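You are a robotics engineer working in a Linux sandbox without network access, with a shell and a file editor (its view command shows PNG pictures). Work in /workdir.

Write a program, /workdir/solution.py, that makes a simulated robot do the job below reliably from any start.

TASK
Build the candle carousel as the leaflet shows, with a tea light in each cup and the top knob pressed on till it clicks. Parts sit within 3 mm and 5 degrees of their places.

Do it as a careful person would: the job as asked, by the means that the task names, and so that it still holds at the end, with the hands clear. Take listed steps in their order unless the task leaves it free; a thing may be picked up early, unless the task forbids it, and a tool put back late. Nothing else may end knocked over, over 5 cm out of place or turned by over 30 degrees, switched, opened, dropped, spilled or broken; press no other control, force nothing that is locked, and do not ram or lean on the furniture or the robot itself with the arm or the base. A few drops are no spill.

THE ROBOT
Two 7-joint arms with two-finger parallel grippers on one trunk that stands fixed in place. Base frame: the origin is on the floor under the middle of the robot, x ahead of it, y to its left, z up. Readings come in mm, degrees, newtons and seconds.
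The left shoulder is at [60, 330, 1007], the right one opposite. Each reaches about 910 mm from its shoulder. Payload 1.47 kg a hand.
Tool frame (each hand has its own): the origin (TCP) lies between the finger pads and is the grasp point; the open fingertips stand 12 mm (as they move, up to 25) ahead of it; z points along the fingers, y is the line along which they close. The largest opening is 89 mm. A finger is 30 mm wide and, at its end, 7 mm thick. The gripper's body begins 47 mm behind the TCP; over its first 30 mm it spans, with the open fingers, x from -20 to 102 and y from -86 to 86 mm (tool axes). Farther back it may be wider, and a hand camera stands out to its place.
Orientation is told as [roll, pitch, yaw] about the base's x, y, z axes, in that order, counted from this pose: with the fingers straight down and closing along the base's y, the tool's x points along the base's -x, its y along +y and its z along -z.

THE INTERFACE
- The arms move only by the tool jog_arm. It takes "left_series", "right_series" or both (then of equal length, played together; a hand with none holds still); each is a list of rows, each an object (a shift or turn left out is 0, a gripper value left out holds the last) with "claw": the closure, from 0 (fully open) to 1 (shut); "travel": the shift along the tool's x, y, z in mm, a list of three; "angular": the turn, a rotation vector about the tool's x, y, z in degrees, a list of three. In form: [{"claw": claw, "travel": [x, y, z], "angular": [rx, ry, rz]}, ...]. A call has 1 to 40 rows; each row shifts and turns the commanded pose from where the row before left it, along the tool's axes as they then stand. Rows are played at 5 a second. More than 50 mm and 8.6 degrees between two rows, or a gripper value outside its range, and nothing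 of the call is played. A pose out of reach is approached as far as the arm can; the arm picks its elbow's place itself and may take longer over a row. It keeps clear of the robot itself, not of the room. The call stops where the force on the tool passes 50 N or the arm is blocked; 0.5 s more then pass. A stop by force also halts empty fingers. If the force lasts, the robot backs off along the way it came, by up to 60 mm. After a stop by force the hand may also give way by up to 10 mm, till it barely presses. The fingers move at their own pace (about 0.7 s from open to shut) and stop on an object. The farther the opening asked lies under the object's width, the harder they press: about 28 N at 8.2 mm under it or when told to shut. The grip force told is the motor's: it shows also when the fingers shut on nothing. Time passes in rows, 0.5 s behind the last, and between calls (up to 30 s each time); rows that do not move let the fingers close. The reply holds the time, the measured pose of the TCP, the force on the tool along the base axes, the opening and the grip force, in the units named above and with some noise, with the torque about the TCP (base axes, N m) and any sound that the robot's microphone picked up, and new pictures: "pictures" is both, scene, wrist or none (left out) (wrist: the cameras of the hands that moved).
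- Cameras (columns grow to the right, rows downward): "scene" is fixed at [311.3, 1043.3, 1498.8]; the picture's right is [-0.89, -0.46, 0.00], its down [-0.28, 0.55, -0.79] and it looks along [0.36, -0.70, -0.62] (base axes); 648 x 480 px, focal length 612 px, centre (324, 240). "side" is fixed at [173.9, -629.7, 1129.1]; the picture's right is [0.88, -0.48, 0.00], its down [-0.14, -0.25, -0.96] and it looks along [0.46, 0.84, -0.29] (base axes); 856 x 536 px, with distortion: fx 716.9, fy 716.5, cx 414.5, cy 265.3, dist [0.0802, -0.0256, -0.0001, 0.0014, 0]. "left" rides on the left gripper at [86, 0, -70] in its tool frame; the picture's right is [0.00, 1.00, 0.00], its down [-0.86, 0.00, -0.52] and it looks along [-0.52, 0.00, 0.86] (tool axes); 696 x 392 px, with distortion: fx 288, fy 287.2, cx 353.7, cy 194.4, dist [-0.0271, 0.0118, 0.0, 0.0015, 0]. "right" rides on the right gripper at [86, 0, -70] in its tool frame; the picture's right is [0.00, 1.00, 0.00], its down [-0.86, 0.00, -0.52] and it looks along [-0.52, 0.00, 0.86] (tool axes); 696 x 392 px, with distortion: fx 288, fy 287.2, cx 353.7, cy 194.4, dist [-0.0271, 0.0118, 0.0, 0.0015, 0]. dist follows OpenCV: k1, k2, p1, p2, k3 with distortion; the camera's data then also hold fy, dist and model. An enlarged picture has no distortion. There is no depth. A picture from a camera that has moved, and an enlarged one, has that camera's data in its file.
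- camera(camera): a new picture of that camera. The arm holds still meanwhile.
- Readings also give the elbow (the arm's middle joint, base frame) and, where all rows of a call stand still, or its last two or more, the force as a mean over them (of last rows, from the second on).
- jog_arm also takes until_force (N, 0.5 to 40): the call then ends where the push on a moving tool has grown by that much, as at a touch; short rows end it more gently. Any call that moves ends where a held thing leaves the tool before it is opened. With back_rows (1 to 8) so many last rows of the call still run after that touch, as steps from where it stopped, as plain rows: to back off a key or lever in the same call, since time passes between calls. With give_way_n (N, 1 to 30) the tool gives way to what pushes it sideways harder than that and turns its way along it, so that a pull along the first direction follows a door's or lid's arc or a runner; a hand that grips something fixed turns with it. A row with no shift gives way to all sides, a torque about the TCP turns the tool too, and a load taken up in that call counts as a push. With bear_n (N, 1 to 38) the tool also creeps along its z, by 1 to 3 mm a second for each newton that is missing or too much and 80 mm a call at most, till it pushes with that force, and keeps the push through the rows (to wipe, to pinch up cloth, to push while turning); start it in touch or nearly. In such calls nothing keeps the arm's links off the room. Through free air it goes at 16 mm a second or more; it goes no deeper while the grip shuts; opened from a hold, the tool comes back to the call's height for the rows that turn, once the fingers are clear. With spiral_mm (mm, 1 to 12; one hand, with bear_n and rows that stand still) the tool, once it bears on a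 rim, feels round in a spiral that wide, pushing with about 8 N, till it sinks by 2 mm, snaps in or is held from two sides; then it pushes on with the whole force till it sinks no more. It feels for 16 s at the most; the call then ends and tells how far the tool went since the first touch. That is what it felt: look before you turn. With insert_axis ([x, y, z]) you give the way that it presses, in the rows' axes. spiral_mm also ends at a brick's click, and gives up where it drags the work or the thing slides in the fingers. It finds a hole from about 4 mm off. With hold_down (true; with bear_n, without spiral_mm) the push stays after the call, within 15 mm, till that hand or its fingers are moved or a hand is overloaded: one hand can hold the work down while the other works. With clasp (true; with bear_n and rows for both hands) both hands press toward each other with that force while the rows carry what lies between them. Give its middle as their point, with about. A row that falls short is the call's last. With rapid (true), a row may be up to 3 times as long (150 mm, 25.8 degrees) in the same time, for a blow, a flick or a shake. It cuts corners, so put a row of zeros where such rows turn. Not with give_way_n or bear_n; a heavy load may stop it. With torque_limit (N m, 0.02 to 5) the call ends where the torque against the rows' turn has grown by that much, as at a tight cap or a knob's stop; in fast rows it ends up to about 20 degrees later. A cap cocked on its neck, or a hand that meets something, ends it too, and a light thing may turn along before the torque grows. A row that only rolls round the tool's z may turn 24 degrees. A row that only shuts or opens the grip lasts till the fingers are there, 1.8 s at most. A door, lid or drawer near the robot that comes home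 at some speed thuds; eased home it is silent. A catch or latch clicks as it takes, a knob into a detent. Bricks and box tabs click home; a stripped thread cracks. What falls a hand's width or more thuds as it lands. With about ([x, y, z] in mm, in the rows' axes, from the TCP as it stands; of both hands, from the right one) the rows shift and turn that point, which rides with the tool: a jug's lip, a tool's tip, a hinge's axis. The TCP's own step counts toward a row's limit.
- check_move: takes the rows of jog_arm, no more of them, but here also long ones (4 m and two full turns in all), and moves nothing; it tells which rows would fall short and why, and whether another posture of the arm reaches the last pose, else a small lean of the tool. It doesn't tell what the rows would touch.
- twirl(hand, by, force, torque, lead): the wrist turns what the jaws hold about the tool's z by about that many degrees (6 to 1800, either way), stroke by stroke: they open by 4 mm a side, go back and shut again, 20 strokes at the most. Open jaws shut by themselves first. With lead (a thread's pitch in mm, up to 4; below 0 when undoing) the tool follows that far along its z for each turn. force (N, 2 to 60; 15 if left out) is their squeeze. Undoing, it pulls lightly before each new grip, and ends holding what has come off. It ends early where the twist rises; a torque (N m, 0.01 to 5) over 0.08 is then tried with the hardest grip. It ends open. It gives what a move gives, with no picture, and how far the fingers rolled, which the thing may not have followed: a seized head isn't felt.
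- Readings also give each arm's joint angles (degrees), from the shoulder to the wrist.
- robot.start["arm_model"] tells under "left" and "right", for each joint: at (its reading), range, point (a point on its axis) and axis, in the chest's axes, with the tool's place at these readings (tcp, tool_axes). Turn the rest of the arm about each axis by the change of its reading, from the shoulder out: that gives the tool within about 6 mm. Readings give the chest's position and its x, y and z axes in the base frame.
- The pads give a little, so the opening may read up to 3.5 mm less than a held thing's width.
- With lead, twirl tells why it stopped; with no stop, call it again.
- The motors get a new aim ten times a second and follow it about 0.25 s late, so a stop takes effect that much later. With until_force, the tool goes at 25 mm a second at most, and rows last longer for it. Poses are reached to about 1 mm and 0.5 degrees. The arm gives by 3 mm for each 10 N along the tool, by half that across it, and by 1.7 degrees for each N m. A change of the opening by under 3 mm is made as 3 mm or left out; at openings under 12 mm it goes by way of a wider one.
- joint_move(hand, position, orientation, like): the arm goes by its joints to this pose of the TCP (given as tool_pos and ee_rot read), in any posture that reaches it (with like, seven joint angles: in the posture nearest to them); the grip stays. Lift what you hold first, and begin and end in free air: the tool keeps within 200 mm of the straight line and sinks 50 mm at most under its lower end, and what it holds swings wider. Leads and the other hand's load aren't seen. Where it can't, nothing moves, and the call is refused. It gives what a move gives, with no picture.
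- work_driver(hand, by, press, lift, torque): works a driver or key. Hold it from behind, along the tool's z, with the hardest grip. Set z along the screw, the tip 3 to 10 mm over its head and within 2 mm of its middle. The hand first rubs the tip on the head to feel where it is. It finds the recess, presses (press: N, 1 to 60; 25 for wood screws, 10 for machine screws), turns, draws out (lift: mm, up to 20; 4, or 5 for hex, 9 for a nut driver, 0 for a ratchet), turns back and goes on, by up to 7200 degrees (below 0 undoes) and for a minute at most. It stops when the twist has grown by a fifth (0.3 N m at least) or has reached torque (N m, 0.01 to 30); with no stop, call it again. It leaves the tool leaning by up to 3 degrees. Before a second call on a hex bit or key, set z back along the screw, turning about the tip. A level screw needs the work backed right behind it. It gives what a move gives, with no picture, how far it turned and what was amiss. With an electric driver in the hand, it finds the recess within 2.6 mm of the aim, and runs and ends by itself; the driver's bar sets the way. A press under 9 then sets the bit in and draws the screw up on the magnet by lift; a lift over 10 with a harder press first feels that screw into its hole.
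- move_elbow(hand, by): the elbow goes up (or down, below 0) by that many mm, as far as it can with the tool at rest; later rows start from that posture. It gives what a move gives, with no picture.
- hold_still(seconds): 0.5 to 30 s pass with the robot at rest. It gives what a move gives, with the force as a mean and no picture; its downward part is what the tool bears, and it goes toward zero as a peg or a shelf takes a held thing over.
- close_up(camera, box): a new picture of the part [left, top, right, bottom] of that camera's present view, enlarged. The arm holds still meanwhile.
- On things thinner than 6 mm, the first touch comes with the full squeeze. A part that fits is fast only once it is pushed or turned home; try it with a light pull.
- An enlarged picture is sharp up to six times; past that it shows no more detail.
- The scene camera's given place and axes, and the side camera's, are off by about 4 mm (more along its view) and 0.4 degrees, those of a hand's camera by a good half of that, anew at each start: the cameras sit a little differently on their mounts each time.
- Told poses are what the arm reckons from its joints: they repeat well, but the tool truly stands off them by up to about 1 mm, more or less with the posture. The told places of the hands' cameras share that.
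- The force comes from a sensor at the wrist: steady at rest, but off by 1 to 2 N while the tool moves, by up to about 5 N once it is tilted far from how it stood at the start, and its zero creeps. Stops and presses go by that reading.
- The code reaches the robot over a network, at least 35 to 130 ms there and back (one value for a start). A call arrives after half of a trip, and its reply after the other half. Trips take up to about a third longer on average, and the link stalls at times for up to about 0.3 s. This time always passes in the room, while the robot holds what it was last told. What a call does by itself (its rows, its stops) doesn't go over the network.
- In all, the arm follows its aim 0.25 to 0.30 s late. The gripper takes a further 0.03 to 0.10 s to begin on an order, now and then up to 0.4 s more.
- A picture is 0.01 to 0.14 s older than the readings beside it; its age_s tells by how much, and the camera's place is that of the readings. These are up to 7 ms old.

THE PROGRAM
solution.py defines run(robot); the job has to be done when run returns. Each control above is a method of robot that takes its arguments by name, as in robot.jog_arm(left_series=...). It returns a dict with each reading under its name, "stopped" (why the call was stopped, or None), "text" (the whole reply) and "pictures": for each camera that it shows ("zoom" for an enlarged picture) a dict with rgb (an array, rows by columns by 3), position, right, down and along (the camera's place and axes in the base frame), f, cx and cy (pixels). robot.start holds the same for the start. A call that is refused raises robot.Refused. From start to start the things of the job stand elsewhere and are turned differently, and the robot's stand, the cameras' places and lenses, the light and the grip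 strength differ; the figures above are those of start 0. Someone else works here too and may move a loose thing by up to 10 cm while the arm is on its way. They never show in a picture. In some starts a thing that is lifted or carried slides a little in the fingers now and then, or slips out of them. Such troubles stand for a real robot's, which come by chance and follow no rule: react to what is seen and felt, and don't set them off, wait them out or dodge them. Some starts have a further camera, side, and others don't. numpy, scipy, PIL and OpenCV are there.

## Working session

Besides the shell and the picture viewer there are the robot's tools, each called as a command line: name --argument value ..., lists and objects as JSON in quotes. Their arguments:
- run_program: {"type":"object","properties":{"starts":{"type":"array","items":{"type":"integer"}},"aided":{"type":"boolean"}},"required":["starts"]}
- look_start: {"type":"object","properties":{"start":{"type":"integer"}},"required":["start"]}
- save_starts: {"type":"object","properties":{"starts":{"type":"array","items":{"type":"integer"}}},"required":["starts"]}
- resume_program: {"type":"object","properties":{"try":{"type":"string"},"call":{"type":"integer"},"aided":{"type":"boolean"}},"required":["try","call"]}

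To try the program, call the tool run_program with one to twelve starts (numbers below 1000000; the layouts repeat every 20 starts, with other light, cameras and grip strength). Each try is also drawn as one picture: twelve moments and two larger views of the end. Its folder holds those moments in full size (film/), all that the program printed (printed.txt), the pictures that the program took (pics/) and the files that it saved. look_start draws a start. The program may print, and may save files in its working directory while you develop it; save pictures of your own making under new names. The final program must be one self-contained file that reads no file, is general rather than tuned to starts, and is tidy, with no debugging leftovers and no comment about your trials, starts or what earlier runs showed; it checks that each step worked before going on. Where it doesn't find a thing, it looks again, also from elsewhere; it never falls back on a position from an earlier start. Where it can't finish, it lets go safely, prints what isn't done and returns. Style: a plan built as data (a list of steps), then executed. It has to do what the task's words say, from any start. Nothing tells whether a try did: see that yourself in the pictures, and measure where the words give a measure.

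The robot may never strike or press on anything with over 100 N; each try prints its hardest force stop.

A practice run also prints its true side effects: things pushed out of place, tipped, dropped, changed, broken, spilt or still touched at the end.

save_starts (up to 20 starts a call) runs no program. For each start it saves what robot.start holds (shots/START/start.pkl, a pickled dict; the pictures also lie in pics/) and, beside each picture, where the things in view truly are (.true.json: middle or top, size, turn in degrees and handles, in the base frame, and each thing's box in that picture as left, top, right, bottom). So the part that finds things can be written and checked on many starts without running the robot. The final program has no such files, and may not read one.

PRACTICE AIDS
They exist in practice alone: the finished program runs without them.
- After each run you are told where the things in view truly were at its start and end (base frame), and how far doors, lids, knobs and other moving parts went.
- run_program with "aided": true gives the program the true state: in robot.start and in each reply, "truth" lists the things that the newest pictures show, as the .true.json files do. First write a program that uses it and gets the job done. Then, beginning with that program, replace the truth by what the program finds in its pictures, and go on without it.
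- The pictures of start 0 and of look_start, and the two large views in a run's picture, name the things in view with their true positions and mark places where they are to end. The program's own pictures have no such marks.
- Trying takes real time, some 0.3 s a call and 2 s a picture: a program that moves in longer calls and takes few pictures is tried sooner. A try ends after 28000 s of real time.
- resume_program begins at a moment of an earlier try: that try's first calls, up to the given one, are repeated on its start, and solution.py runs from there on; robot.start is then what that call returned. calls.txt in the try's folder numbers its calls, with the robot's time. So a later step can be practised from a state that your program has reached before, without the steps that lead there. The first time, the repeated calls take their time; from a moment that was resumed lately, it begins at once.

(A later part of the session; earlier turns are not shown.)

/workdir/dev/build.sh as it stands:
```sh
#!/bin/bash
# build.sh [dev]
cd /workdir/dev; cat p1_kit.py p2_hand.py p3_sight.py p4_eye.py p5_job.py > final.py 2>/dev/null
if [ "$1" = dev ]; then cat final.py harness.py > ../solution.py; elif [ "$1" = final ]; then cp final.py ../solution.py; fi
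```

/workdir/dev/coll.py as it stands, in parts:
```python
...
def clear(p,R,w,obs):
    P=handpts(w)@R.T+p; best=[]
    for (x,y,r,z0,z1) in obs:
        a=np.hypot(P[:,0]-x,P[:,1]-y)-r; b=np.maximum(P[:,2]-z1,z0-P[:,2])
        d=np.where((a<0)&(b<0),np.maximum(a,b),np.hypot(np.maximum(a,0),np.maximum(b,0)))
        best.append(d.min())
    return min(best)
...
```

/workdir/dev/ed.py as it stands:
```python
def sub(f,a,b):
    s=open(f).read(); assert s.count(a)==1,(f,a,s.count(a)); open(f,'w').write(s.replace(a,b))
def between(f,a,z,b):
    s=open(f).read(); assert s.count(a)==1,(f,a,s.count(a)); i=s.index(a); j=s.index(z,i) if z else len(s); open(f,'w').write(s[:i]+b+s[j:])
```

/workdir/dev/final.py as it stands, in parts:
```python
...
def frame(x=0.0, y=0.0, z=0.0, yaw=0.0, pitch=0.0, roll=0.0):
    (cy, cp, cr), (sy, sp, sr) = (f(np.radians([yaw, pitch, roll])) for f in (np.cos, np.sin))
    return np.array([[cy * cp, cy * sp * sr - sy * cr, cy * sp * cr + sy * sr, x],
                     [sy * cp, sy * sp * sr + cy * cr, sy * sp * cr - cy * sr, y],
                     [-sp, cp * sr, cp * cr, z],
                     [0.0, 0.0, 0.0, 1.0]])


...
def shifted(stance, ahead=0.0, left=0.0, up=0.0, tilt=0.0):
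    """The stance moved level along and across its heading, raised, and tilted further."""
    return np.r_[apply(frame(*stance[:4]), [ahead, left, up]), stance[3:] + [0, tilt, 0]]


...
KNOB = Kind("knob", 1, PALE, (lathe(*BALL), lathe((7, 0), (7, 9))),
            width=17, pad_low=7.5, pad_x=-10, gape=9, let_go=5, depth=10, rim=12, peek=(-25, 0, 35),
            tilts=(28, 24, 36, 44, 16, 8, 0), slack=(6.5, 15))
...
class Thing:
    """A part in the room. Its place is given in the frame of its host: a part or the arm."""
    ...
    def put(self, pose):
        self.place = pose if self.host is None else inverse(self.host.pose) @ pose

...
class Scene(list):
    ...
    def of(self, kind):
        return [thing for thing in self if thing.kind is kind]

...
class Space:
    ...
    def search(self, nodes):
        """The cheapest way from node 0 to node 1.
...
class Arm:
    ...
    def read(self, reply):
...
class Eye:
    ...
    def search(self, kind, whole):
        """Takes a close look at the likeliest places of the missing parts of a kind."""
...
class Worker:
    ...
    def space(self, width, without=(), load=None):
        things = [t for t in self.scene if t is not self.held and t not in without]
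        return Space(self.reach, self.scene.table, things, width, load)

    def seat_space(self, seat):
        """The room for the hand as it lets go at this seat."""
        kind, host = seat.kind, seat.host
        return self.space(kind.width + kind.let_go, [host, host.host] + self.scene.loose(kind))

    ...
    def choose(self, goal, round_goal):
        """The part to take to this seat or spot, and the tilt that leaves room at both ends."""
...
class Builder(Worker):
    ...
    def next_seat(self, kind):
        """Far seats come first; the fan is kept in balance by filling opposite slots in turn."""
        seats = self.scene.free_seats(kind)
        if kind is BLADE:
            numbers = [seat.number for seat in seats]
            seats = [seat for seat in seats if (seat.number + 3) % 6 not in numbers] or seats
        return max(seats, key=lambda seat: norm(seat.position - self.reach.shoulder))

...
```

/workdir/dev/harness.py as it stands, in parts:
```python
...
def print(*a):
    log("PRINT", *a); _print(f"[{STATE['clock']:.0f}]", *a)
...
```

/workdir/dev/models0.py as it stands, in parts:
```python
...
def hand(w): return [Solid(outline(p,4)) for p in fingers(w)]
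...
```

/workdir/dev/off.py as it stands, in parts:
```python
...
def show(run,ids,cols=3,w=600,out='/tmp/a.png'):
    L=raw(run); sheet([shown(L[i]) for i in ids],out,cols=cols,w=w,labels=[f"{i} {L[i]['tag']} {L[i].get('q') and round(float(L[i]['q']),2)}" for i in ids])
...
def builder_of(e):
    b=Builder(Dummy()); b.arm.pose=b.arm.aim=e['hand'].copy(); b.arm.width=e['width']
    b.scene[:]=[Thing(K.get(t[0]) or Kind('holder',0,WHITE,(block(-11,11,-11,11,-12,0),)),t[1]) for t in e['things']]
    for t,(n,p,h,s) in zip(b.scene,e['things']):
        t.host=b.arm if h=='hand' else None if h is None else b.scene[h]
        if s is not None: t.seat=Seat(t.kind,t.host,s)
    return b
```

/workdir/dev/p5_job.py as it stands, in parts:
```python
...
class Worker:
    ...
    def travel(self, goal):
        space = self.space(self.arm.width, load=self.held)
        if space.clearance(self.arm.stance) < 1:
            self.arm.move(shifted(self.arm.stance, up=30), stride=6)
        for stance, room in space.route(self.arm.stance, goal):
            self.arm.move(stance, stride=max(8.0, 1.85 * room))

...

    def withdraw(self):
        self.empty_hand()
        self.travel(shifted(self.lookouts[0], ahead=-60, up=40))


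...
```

```bash
cd /workdir/dev; grep -v "check \|survey " ../runs/036_start98/out.txt | head -48 | cut -c1-170; sed -n 20,75p ../runs/036_start98/calls.txt | grep -n "joint_move"; cat > s.py <<'E'
from off import *
L=raw('036_start98'); ids=[i for i,e in enumerate(L) if e['tag']==('fingers',)]; print(ids)
show('036_start98',list(range(ids[0],ids[0]+6)))
E
python s.py
```

```text
[ 362.8 #1]     route to [ 599.7  279.9 1007.3    0.    31.     0. ] [14.] 0.1s
[ 366.7 #25]     see#20 search cup q=0.61 at [ 799.  -132.9  727.1] lean 0.1 d [ 0.8 -1.5  0.6  0.1 -0.   0. ]
[ 366.7 #25]     route to [ 539.7  279.9 1047.3    0.    31.     0. ] [14.] 0.1s
[ 393.3 #28]     route to [ 599.9 -280.1 1007.3    0.    31.     0. ] [14.] 0.1s
[ 395.2 #31] mount shift [ 2.2 -0.2  4.4] told [85.8 -0.3 70.4] True
[ 395.2 #31] PICK RIGHT cup [ 799.  -132.9  727.1] (12,)
[ 395.2 #31]     route to [ 801.7 -132.2  804.3   14.9   12.     0. ] [14.] 0.1s
[ 408.2 #35]     see#22 pick cup q=0.67 at [ 799.4 -134.2  726.6] lean 0.1 d [ 0.1 -1.3 -0.5 -0.   0.1  0. ]
[ 411.2 #37]     lower 8 N met False z 759.0 gap 0.2 side [-0.  0.] F [-0.6  0.  -0.2] w 60.2
[ 412.3 #39]     see#23 pick cup q=0.62 at [ 799.6 -134.4  726.7] lean 0.2 d [ 0.1 -0.2  0.1 -0.   0.1  0. ]
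[ 414.1 #40]     grip 29.5 -> 41.9 F 27.7
[ 419.0 #45]     see#24 pick cup held q=0.59 at [ 799.4 -133.5  770.9] lean 0.4 d [-0.2  0.  -0.2 -0.1  0.3  0. ]
[ 419.0 #45]     route to [695.4   0.5 784.2  27.5  12.4   0.1] [14.] 0.2s
[ 422.7 #48]     see#25 approach cup held q=0.58 at [692.7  -0.1 751.8] lean 0.2 d [ 0.  -0.   0.1 -0.1  0.1  0. ]
[ 422.7 #48]   INSERT cup [695.3   0.5 759.1  27.4  12.5   0.2] pad 6.8
[ 428.0 #51]     lower 5 N met True z 758.8 gap -0.3 side [0.7 0.2] F [-0.5 -0.3  0.1] w 41.9
[ 428.0 #51]   INSERTED cup
[ 430.4 #53]     route to [ 539.9 -280.1 1047.3    0.    31.     0. ] [14.] 0.2s
[ 438.4 #55] PICK cup [692.6   0.3 726.6] (0,)
[ 438.4 #55]     route to [692.6   0.3 801.7 -27.5   0.    0. ] [14.] 0.2s
[ 450.5 #59]     see#26 pick cup q=0.65 at [694.   -0.2 726. ] lean 0.2 d [ 1.5  0.2 -0.7 -0.   0.   0. ]
[ 453.7 #61]     lower 8 N met False z 756.8 gap 0.8 side [-0.1  0.2] F [-0.6  0.   0.2] w 60.2
[ 454.7 #63]     see#27 pick cup q=0.62 at [694.   -0.2 726.4] lean 0.3 d [-0.1 -0.   0.4 -0.1  0.1  0. ]
[ 456.3 #64]     grip 29.5 -> 42.9 F 27.8
[ 461.3 #69]     see#28 pick cup held q=0.58 at [694.1   0.3 771.4] lean 0.6 d [-0.4 -0.  -0.4 -0.1  0.3  0. ]
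[ 461.3 #69]     route to [680.7 295.5 795.1 -11.    0.6   0. ] [14.   9.1] 2.7s
[ 471.8 #73]     see#29 approach cup held q=0.59 at [680.6 295.3 764.4] lean 0.2 d [-0. -0. -0. -0.  0.  0.]
[ 471.8 #74]     see#30 place base q=0.79 at [726.3 250.2 744.1] lean 0.1 d [ 0.6 -0.2 -0.4  0.   0.  -0.1]
[ 471.8 #74]   INSERT cup [681.4 295.3 769.7 -10.9   0.6   0.1] pad 6.8
[ 476.9 #77]     lower 5 N met True z 771.4 gap 1.7 side [-0.7 -0.2] F [-0.2  0.3 -0.6] w 42.9
[ 478.5 #78]     lower 10 N met True z 771.0 gap 1.3 side [-0.6 -0.3] F [-0.5  0.3 -0.3] w 42.9
[ 478.5 #78]   INSERTED cup
[ 482.0 #82]     see#31 place base q=0.84 at [726.4 249.7 743.9] lean 0.2 d [ 0.2 -0.5 -0.2  0.   0.  -0. ]
[ 482.0 #83]     see#32 place cup q=0.59 at [681.5 294.6 739.2] lean 0.6 d [ 0.  -0.2  0.2 -0.4 -0.6 -0. ] seat-off [ 0.  -0.2  0.2] lean 0.7 yaw 0.0
[ 482.0 #83] PICK tea light [615.2 101.  727.5] (16,)
[ 482.0 #83]     route to [616.3 100.5 804.6 -22.4  16.    0. ] [10. 14.] 1.0s
[ 493.6 #88]     see#33 pick tea light q=0.71 at [615.  100.3 726.7] lean 0.2 d [ 0.  -0.7 -0.8  0.1  0.1 -0. ]
[ 496.4 #90]     lower 8 N met False z 758.2 gap -0.6 side [0.3 0.4] F [ 0.1  0.4 -0.3] w 55.7
[ 497.5 #92]     see#34 pick tea light q=0.63 at [614.9 100.3 726.6] lean 0.2 d [-0.1 -0.1 -0.2  0.  -0.   0. ]
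[ 499.0 #93]     grip 24.6 -> 37.8 F 28.0
[ 503.9 #98]     see#35 pick tea light held q=0.6 at [614.8 100.8 771.2] lean 1.0 d [-0.2 -0.  -0.5 -0.4 -0.7 -0. ]
[ 503.9 #98]     route to [768.1 195.1 806.6  69.8  15.2   0.6] [14.   8.7] 1.7s
[ 513.5 #102]     see#36 approach tea light held q=0.66 at [767.1 192.8 774.2] lean 1.5 d [-0.1  0.1  0.   0.8  1.5 -0. ]
[ 513.5 #103]     see#37 place cup q=0.61 at [771.6 205.4 739.6] lean 0.2 d [ 0.9 -0.1  0.9  0.1  0.   0. ] seat-off [0.4 0.8 0.9] lean 0.1 yaw 0.0
[ 513.5 #103]   INSERT tea light [772.  206.6 773.5  70.1  16.8  -0.2] pad 5.6
[ 518.2 #106]     lower 5 N met False z 779.7 gap 6.2 side [-0.4 -0.1] F [ 0.5 -0.1 -0.2] w 37.8
[ 518.2 #106]   INSERTED tea light
[ 521.8 #110]     see#38 place cup q=0.82 at [771.5 205.5 739.7] lean 0.2 d [-0.   0.1  0.1 -0.  -0.  -0. ] seat-off [0.2 0.9 1. ] lean 0.0 yaw -0.0
[21]
```

View /workdir/runs/036_start98/film.png

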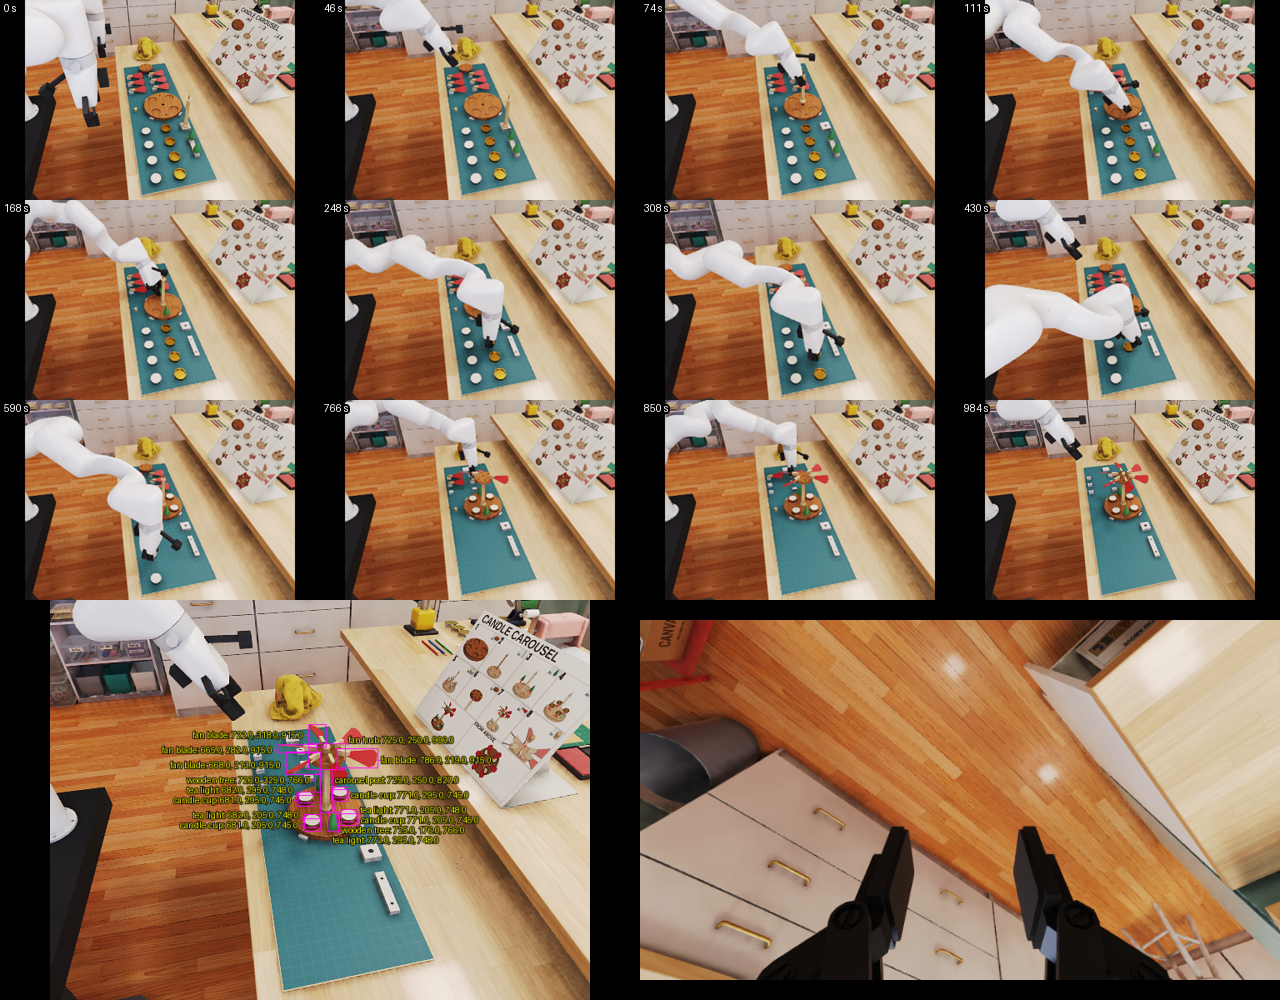

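View /tmp/a.png

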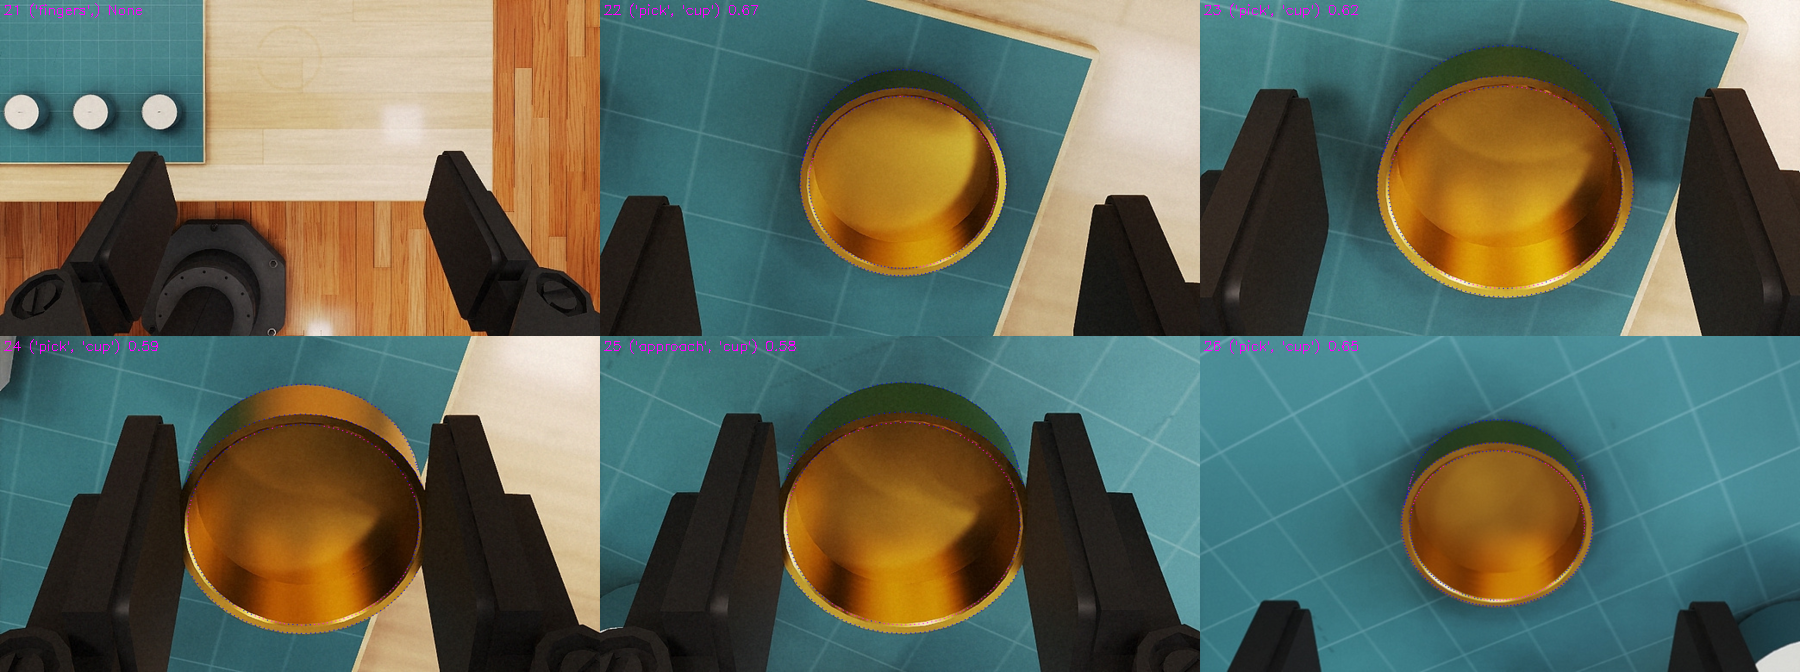

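```bash
cd /workdir/dev; python - <<'E'
import glob,re
for f in sorted(glob.glob('../runs/0[1-3]*/out.txt')):
    if '031_' in f or '032_' in f: continue
    T=open(f).read().split('\n'); last=None
    for i,l in enumerate(T):
        if ' PICK ' in l: last=l
        if 'PRINT' in l and ('between the fingers' in l or 'no longer' in l):
            nxt=next((x for x in T[i:i+60] if 'search' in x and re.search(r'q=0\.[5-9]',x)),'')
            g=lambda s:re.search(r'\[([ \d.-]+)\]',s.split('#',1)[1].split(']',1)[1]).group(1).split()[:2] if s else None
            try:
                a,b=g(last),g(nxt); print(f.split('/')[2],last.split('PICK')[1].split('[')[0],a,b, b and round(((float(a[0])-float(b[0]))**2+(float(a[1])-float(b[1]))**2)**.5))
            except Exception as x: pass
E
cat > t54.py <<'E'
from off import *
from multiprocessing import Pool
L=raw('033_start94'); e=L[169]
def one(y):
    b=builder_of(e); row=[]
    for k in b.scene.of(KNOB): b.scene.remove(k)
    pts=b.space(0).points; pts=pts[pts[:,2]<750]
    k=Thing(KNOB,frame()); b.scene.append(k); seat=b.next_seat(KNOB)
    for x in range(560,700,15):
        k.put(frame(x,y,726.5)); b.tries.clear()
        d=norm(pts[:,:2]-[x,y],axis=1).min()
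        if np.hypot(x-586,y-250)>102 or d<10: row.append('   .   '); continue
        try: r=f"L{b.choose(seat,b.seat_space(seat))[1]:<2}"
        except Setback:
            try: r=f"R{b.helper.choose(Thing(KNOB,frame(690,0,726.5)),b.helper.space(26))[1]:<2}"
            except Setback: r='---'
        row.append(f'{r}({d:2.0f})')
    return y,' '.join(row)
with Pool(2) as p:
    for r in p.map(one,range(155,350,15),1): print(*r)
E
time python t54.py
```

```text
017_start23  cup  ['702.2', '24.'] ['691.', '78.6'] 56
017_start24  cup  ['704.', '99.1'] ['653.4', '59.9'] 64
018_start28  cup  ['704.5', '25.4'] ['724.2', '122.9'] 99
018_start34  cup  ['699.', '99.5'] None None
018_start34  cup  ['698.9', '100.3'] None None
018_start34  cup  ['698.5', '100.1'] None None
018_start34  cup  ['699.8', '100.6'] None None
018_start34  cup  ['700.2', '100.8'] None None
018_start34  cup  ['701.9', '102.8'] None None
019_start27  tea light  ['767.5', '294.5'] None None
019_start27  tea light  ['763.3', '293.1'] None None
019_start27  tea light  ['763.3', '293.1'] None None
019_start27  tea light  ['763.3', '293.1'] None None
019_start27  tea light  ['763.3', '293.1'] None None
019_start27  tea light  ['763.3', '293.1'] None None
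019_start27  tea light  ['763.3', '293.1'] None None
019_start34  cup  ['703.9', '99.5'] ['747.', '103.8'] 43
019_start37  post  ['795.6', '93.5'] None None
019_start37  cup  ['705.4', '24.3'] ['655.6', '67.6'] 66
019_start38  cup  ['705.', '99.8'] None None
019_start39  cup  ['706.1', '24.8'] ['690.7', '117.4'] 94
021_start27  tea light  ['614.5', '24.6'] ['645.9', '-14.6'] 50
021_start50  cup  ['704.7', '100.4'] ['654.5', '130.2'] 58
021_start55  knob  ['586.9', '250.2'] ['590.5', '311.6'] 62
021_start55  knob  ['590.5', '311.6'] ['595.1', '308.3'] 6
021_start55  knob  ['595.1', '308.3'] ['599.4', '307.5'] 4
021_start55  knob  ['599.4', '307.5'] ['603.2', '309.7'] 4
021_start55  knob  ['603.2', '309.7'] ['606.', '309.7'] 3
021_start55  knob  ['606.', '309.7'] None None
021_start57  tea light  ['614.5', '99.2'] ['675.1', '49.6'] 78
025_start60  knob  ['608.', '277.4'] ['609.6', '266.7'] 11
025_start62  cup  ['704.6', '25.2'] ['722.5', '98.8'] 76
025_start67  cup  ['705.1', '25.'] ['712.4', '98.1'] 73
026_start71  cup  ['705.7', '-49.1'] ['728.1', '10.5'] 64
026_start75  cup  ['706.1', '-50.'] ['726.3', '29.6'] 82
027_start79  cup  ['704.7', '99.8'] ['735.2', '98.1'] 31
027_start85  cup  ['703.9', '24.6'] ['700.3', '123.6'] 99
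033_start88  cup  ['704.6', '-49.1'] ['666.9', '42.'] 99
033_start89  cup  ['704.5', '-125.2'] ['689.3', '-29.6'] 97
033_start94  knob  ['587.3', '251.1'] ['575.', '307.5'] 58
033_start95  tea light  ['614.6', '24.1'] ['667.', '99.2'] 92
033_start98  cup  ['704.6', '-122.9'] ['799.3', '-134.5'] 95
155 L36(89) L36(75) L36(61) L36(49) L36(38)    .       .       .       .       .   
170 L36(85) L36(70) L36(56) L36(41) L36(28) R24(17)    .       .       .       .   
185 L36(83) L36(68) L36(53) L36(38) L28(23)    .       .       .       .       .   
200 L36(78) L36(63) L36(49) L36(36) R16(22)    .       .       .       .       .   
215 L36(74) L36(59) L36(45) L36(30) R28(16)    .       .       .       .       .   
230 L36(71) L36(56) L36(42) L44(27) R36(12)    .       .       .       .       .   
245 L36(70) L36(55) L36(40) L44(25) ---(10)    .       .       .       .       .   
260 L36(70) L36(55) L36(41) R44(26) R24(11)    .       .       .       .       .   
275 L36(72) L36(57) L36(42) L36(28) ---(13)    .       .       .       .       .   
290 L36(75) L36(60) L36(46) L28(31) ---(18)    .       .       .       .       .   
305 L36(79) L36(65) L36(51) L36(37) R44(23) ---(11)    .       .       .       .   
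320 L36(66) L36(65) L36(53) L36(38) L36(23)    .       .       .       .       .   
335 L36(51) L36(50) L36(51) L36(42) L36(30) L24(19)    .       .       .       .   
real	2m21.969s
user	4m0.376s
sys	0m23.180s
```

```bash
cd /workdir/dev; cat > e5.py <<'E'
from ed import *
sub('p5_job.py','''        self.travel(shifted(self.lookouts[0], ahead=-60, up=40))''','''        outermost = max(self.lookouts, key=lambda lookout: abs(lookout[1]))
        self.travel(shifted(outermost, ahead=-60, up=40))''')
sub('p5_job.py','''    def withdraw(self):
''','''    def withdraw(self):
        """Takes the empty hand clear of the work and of the other hand."""
''')
E
python e5.py; ./build.sh dev; mkdir -p keep/v37; cp p?_*.py keep/v37/
```

```text
(no output)
```

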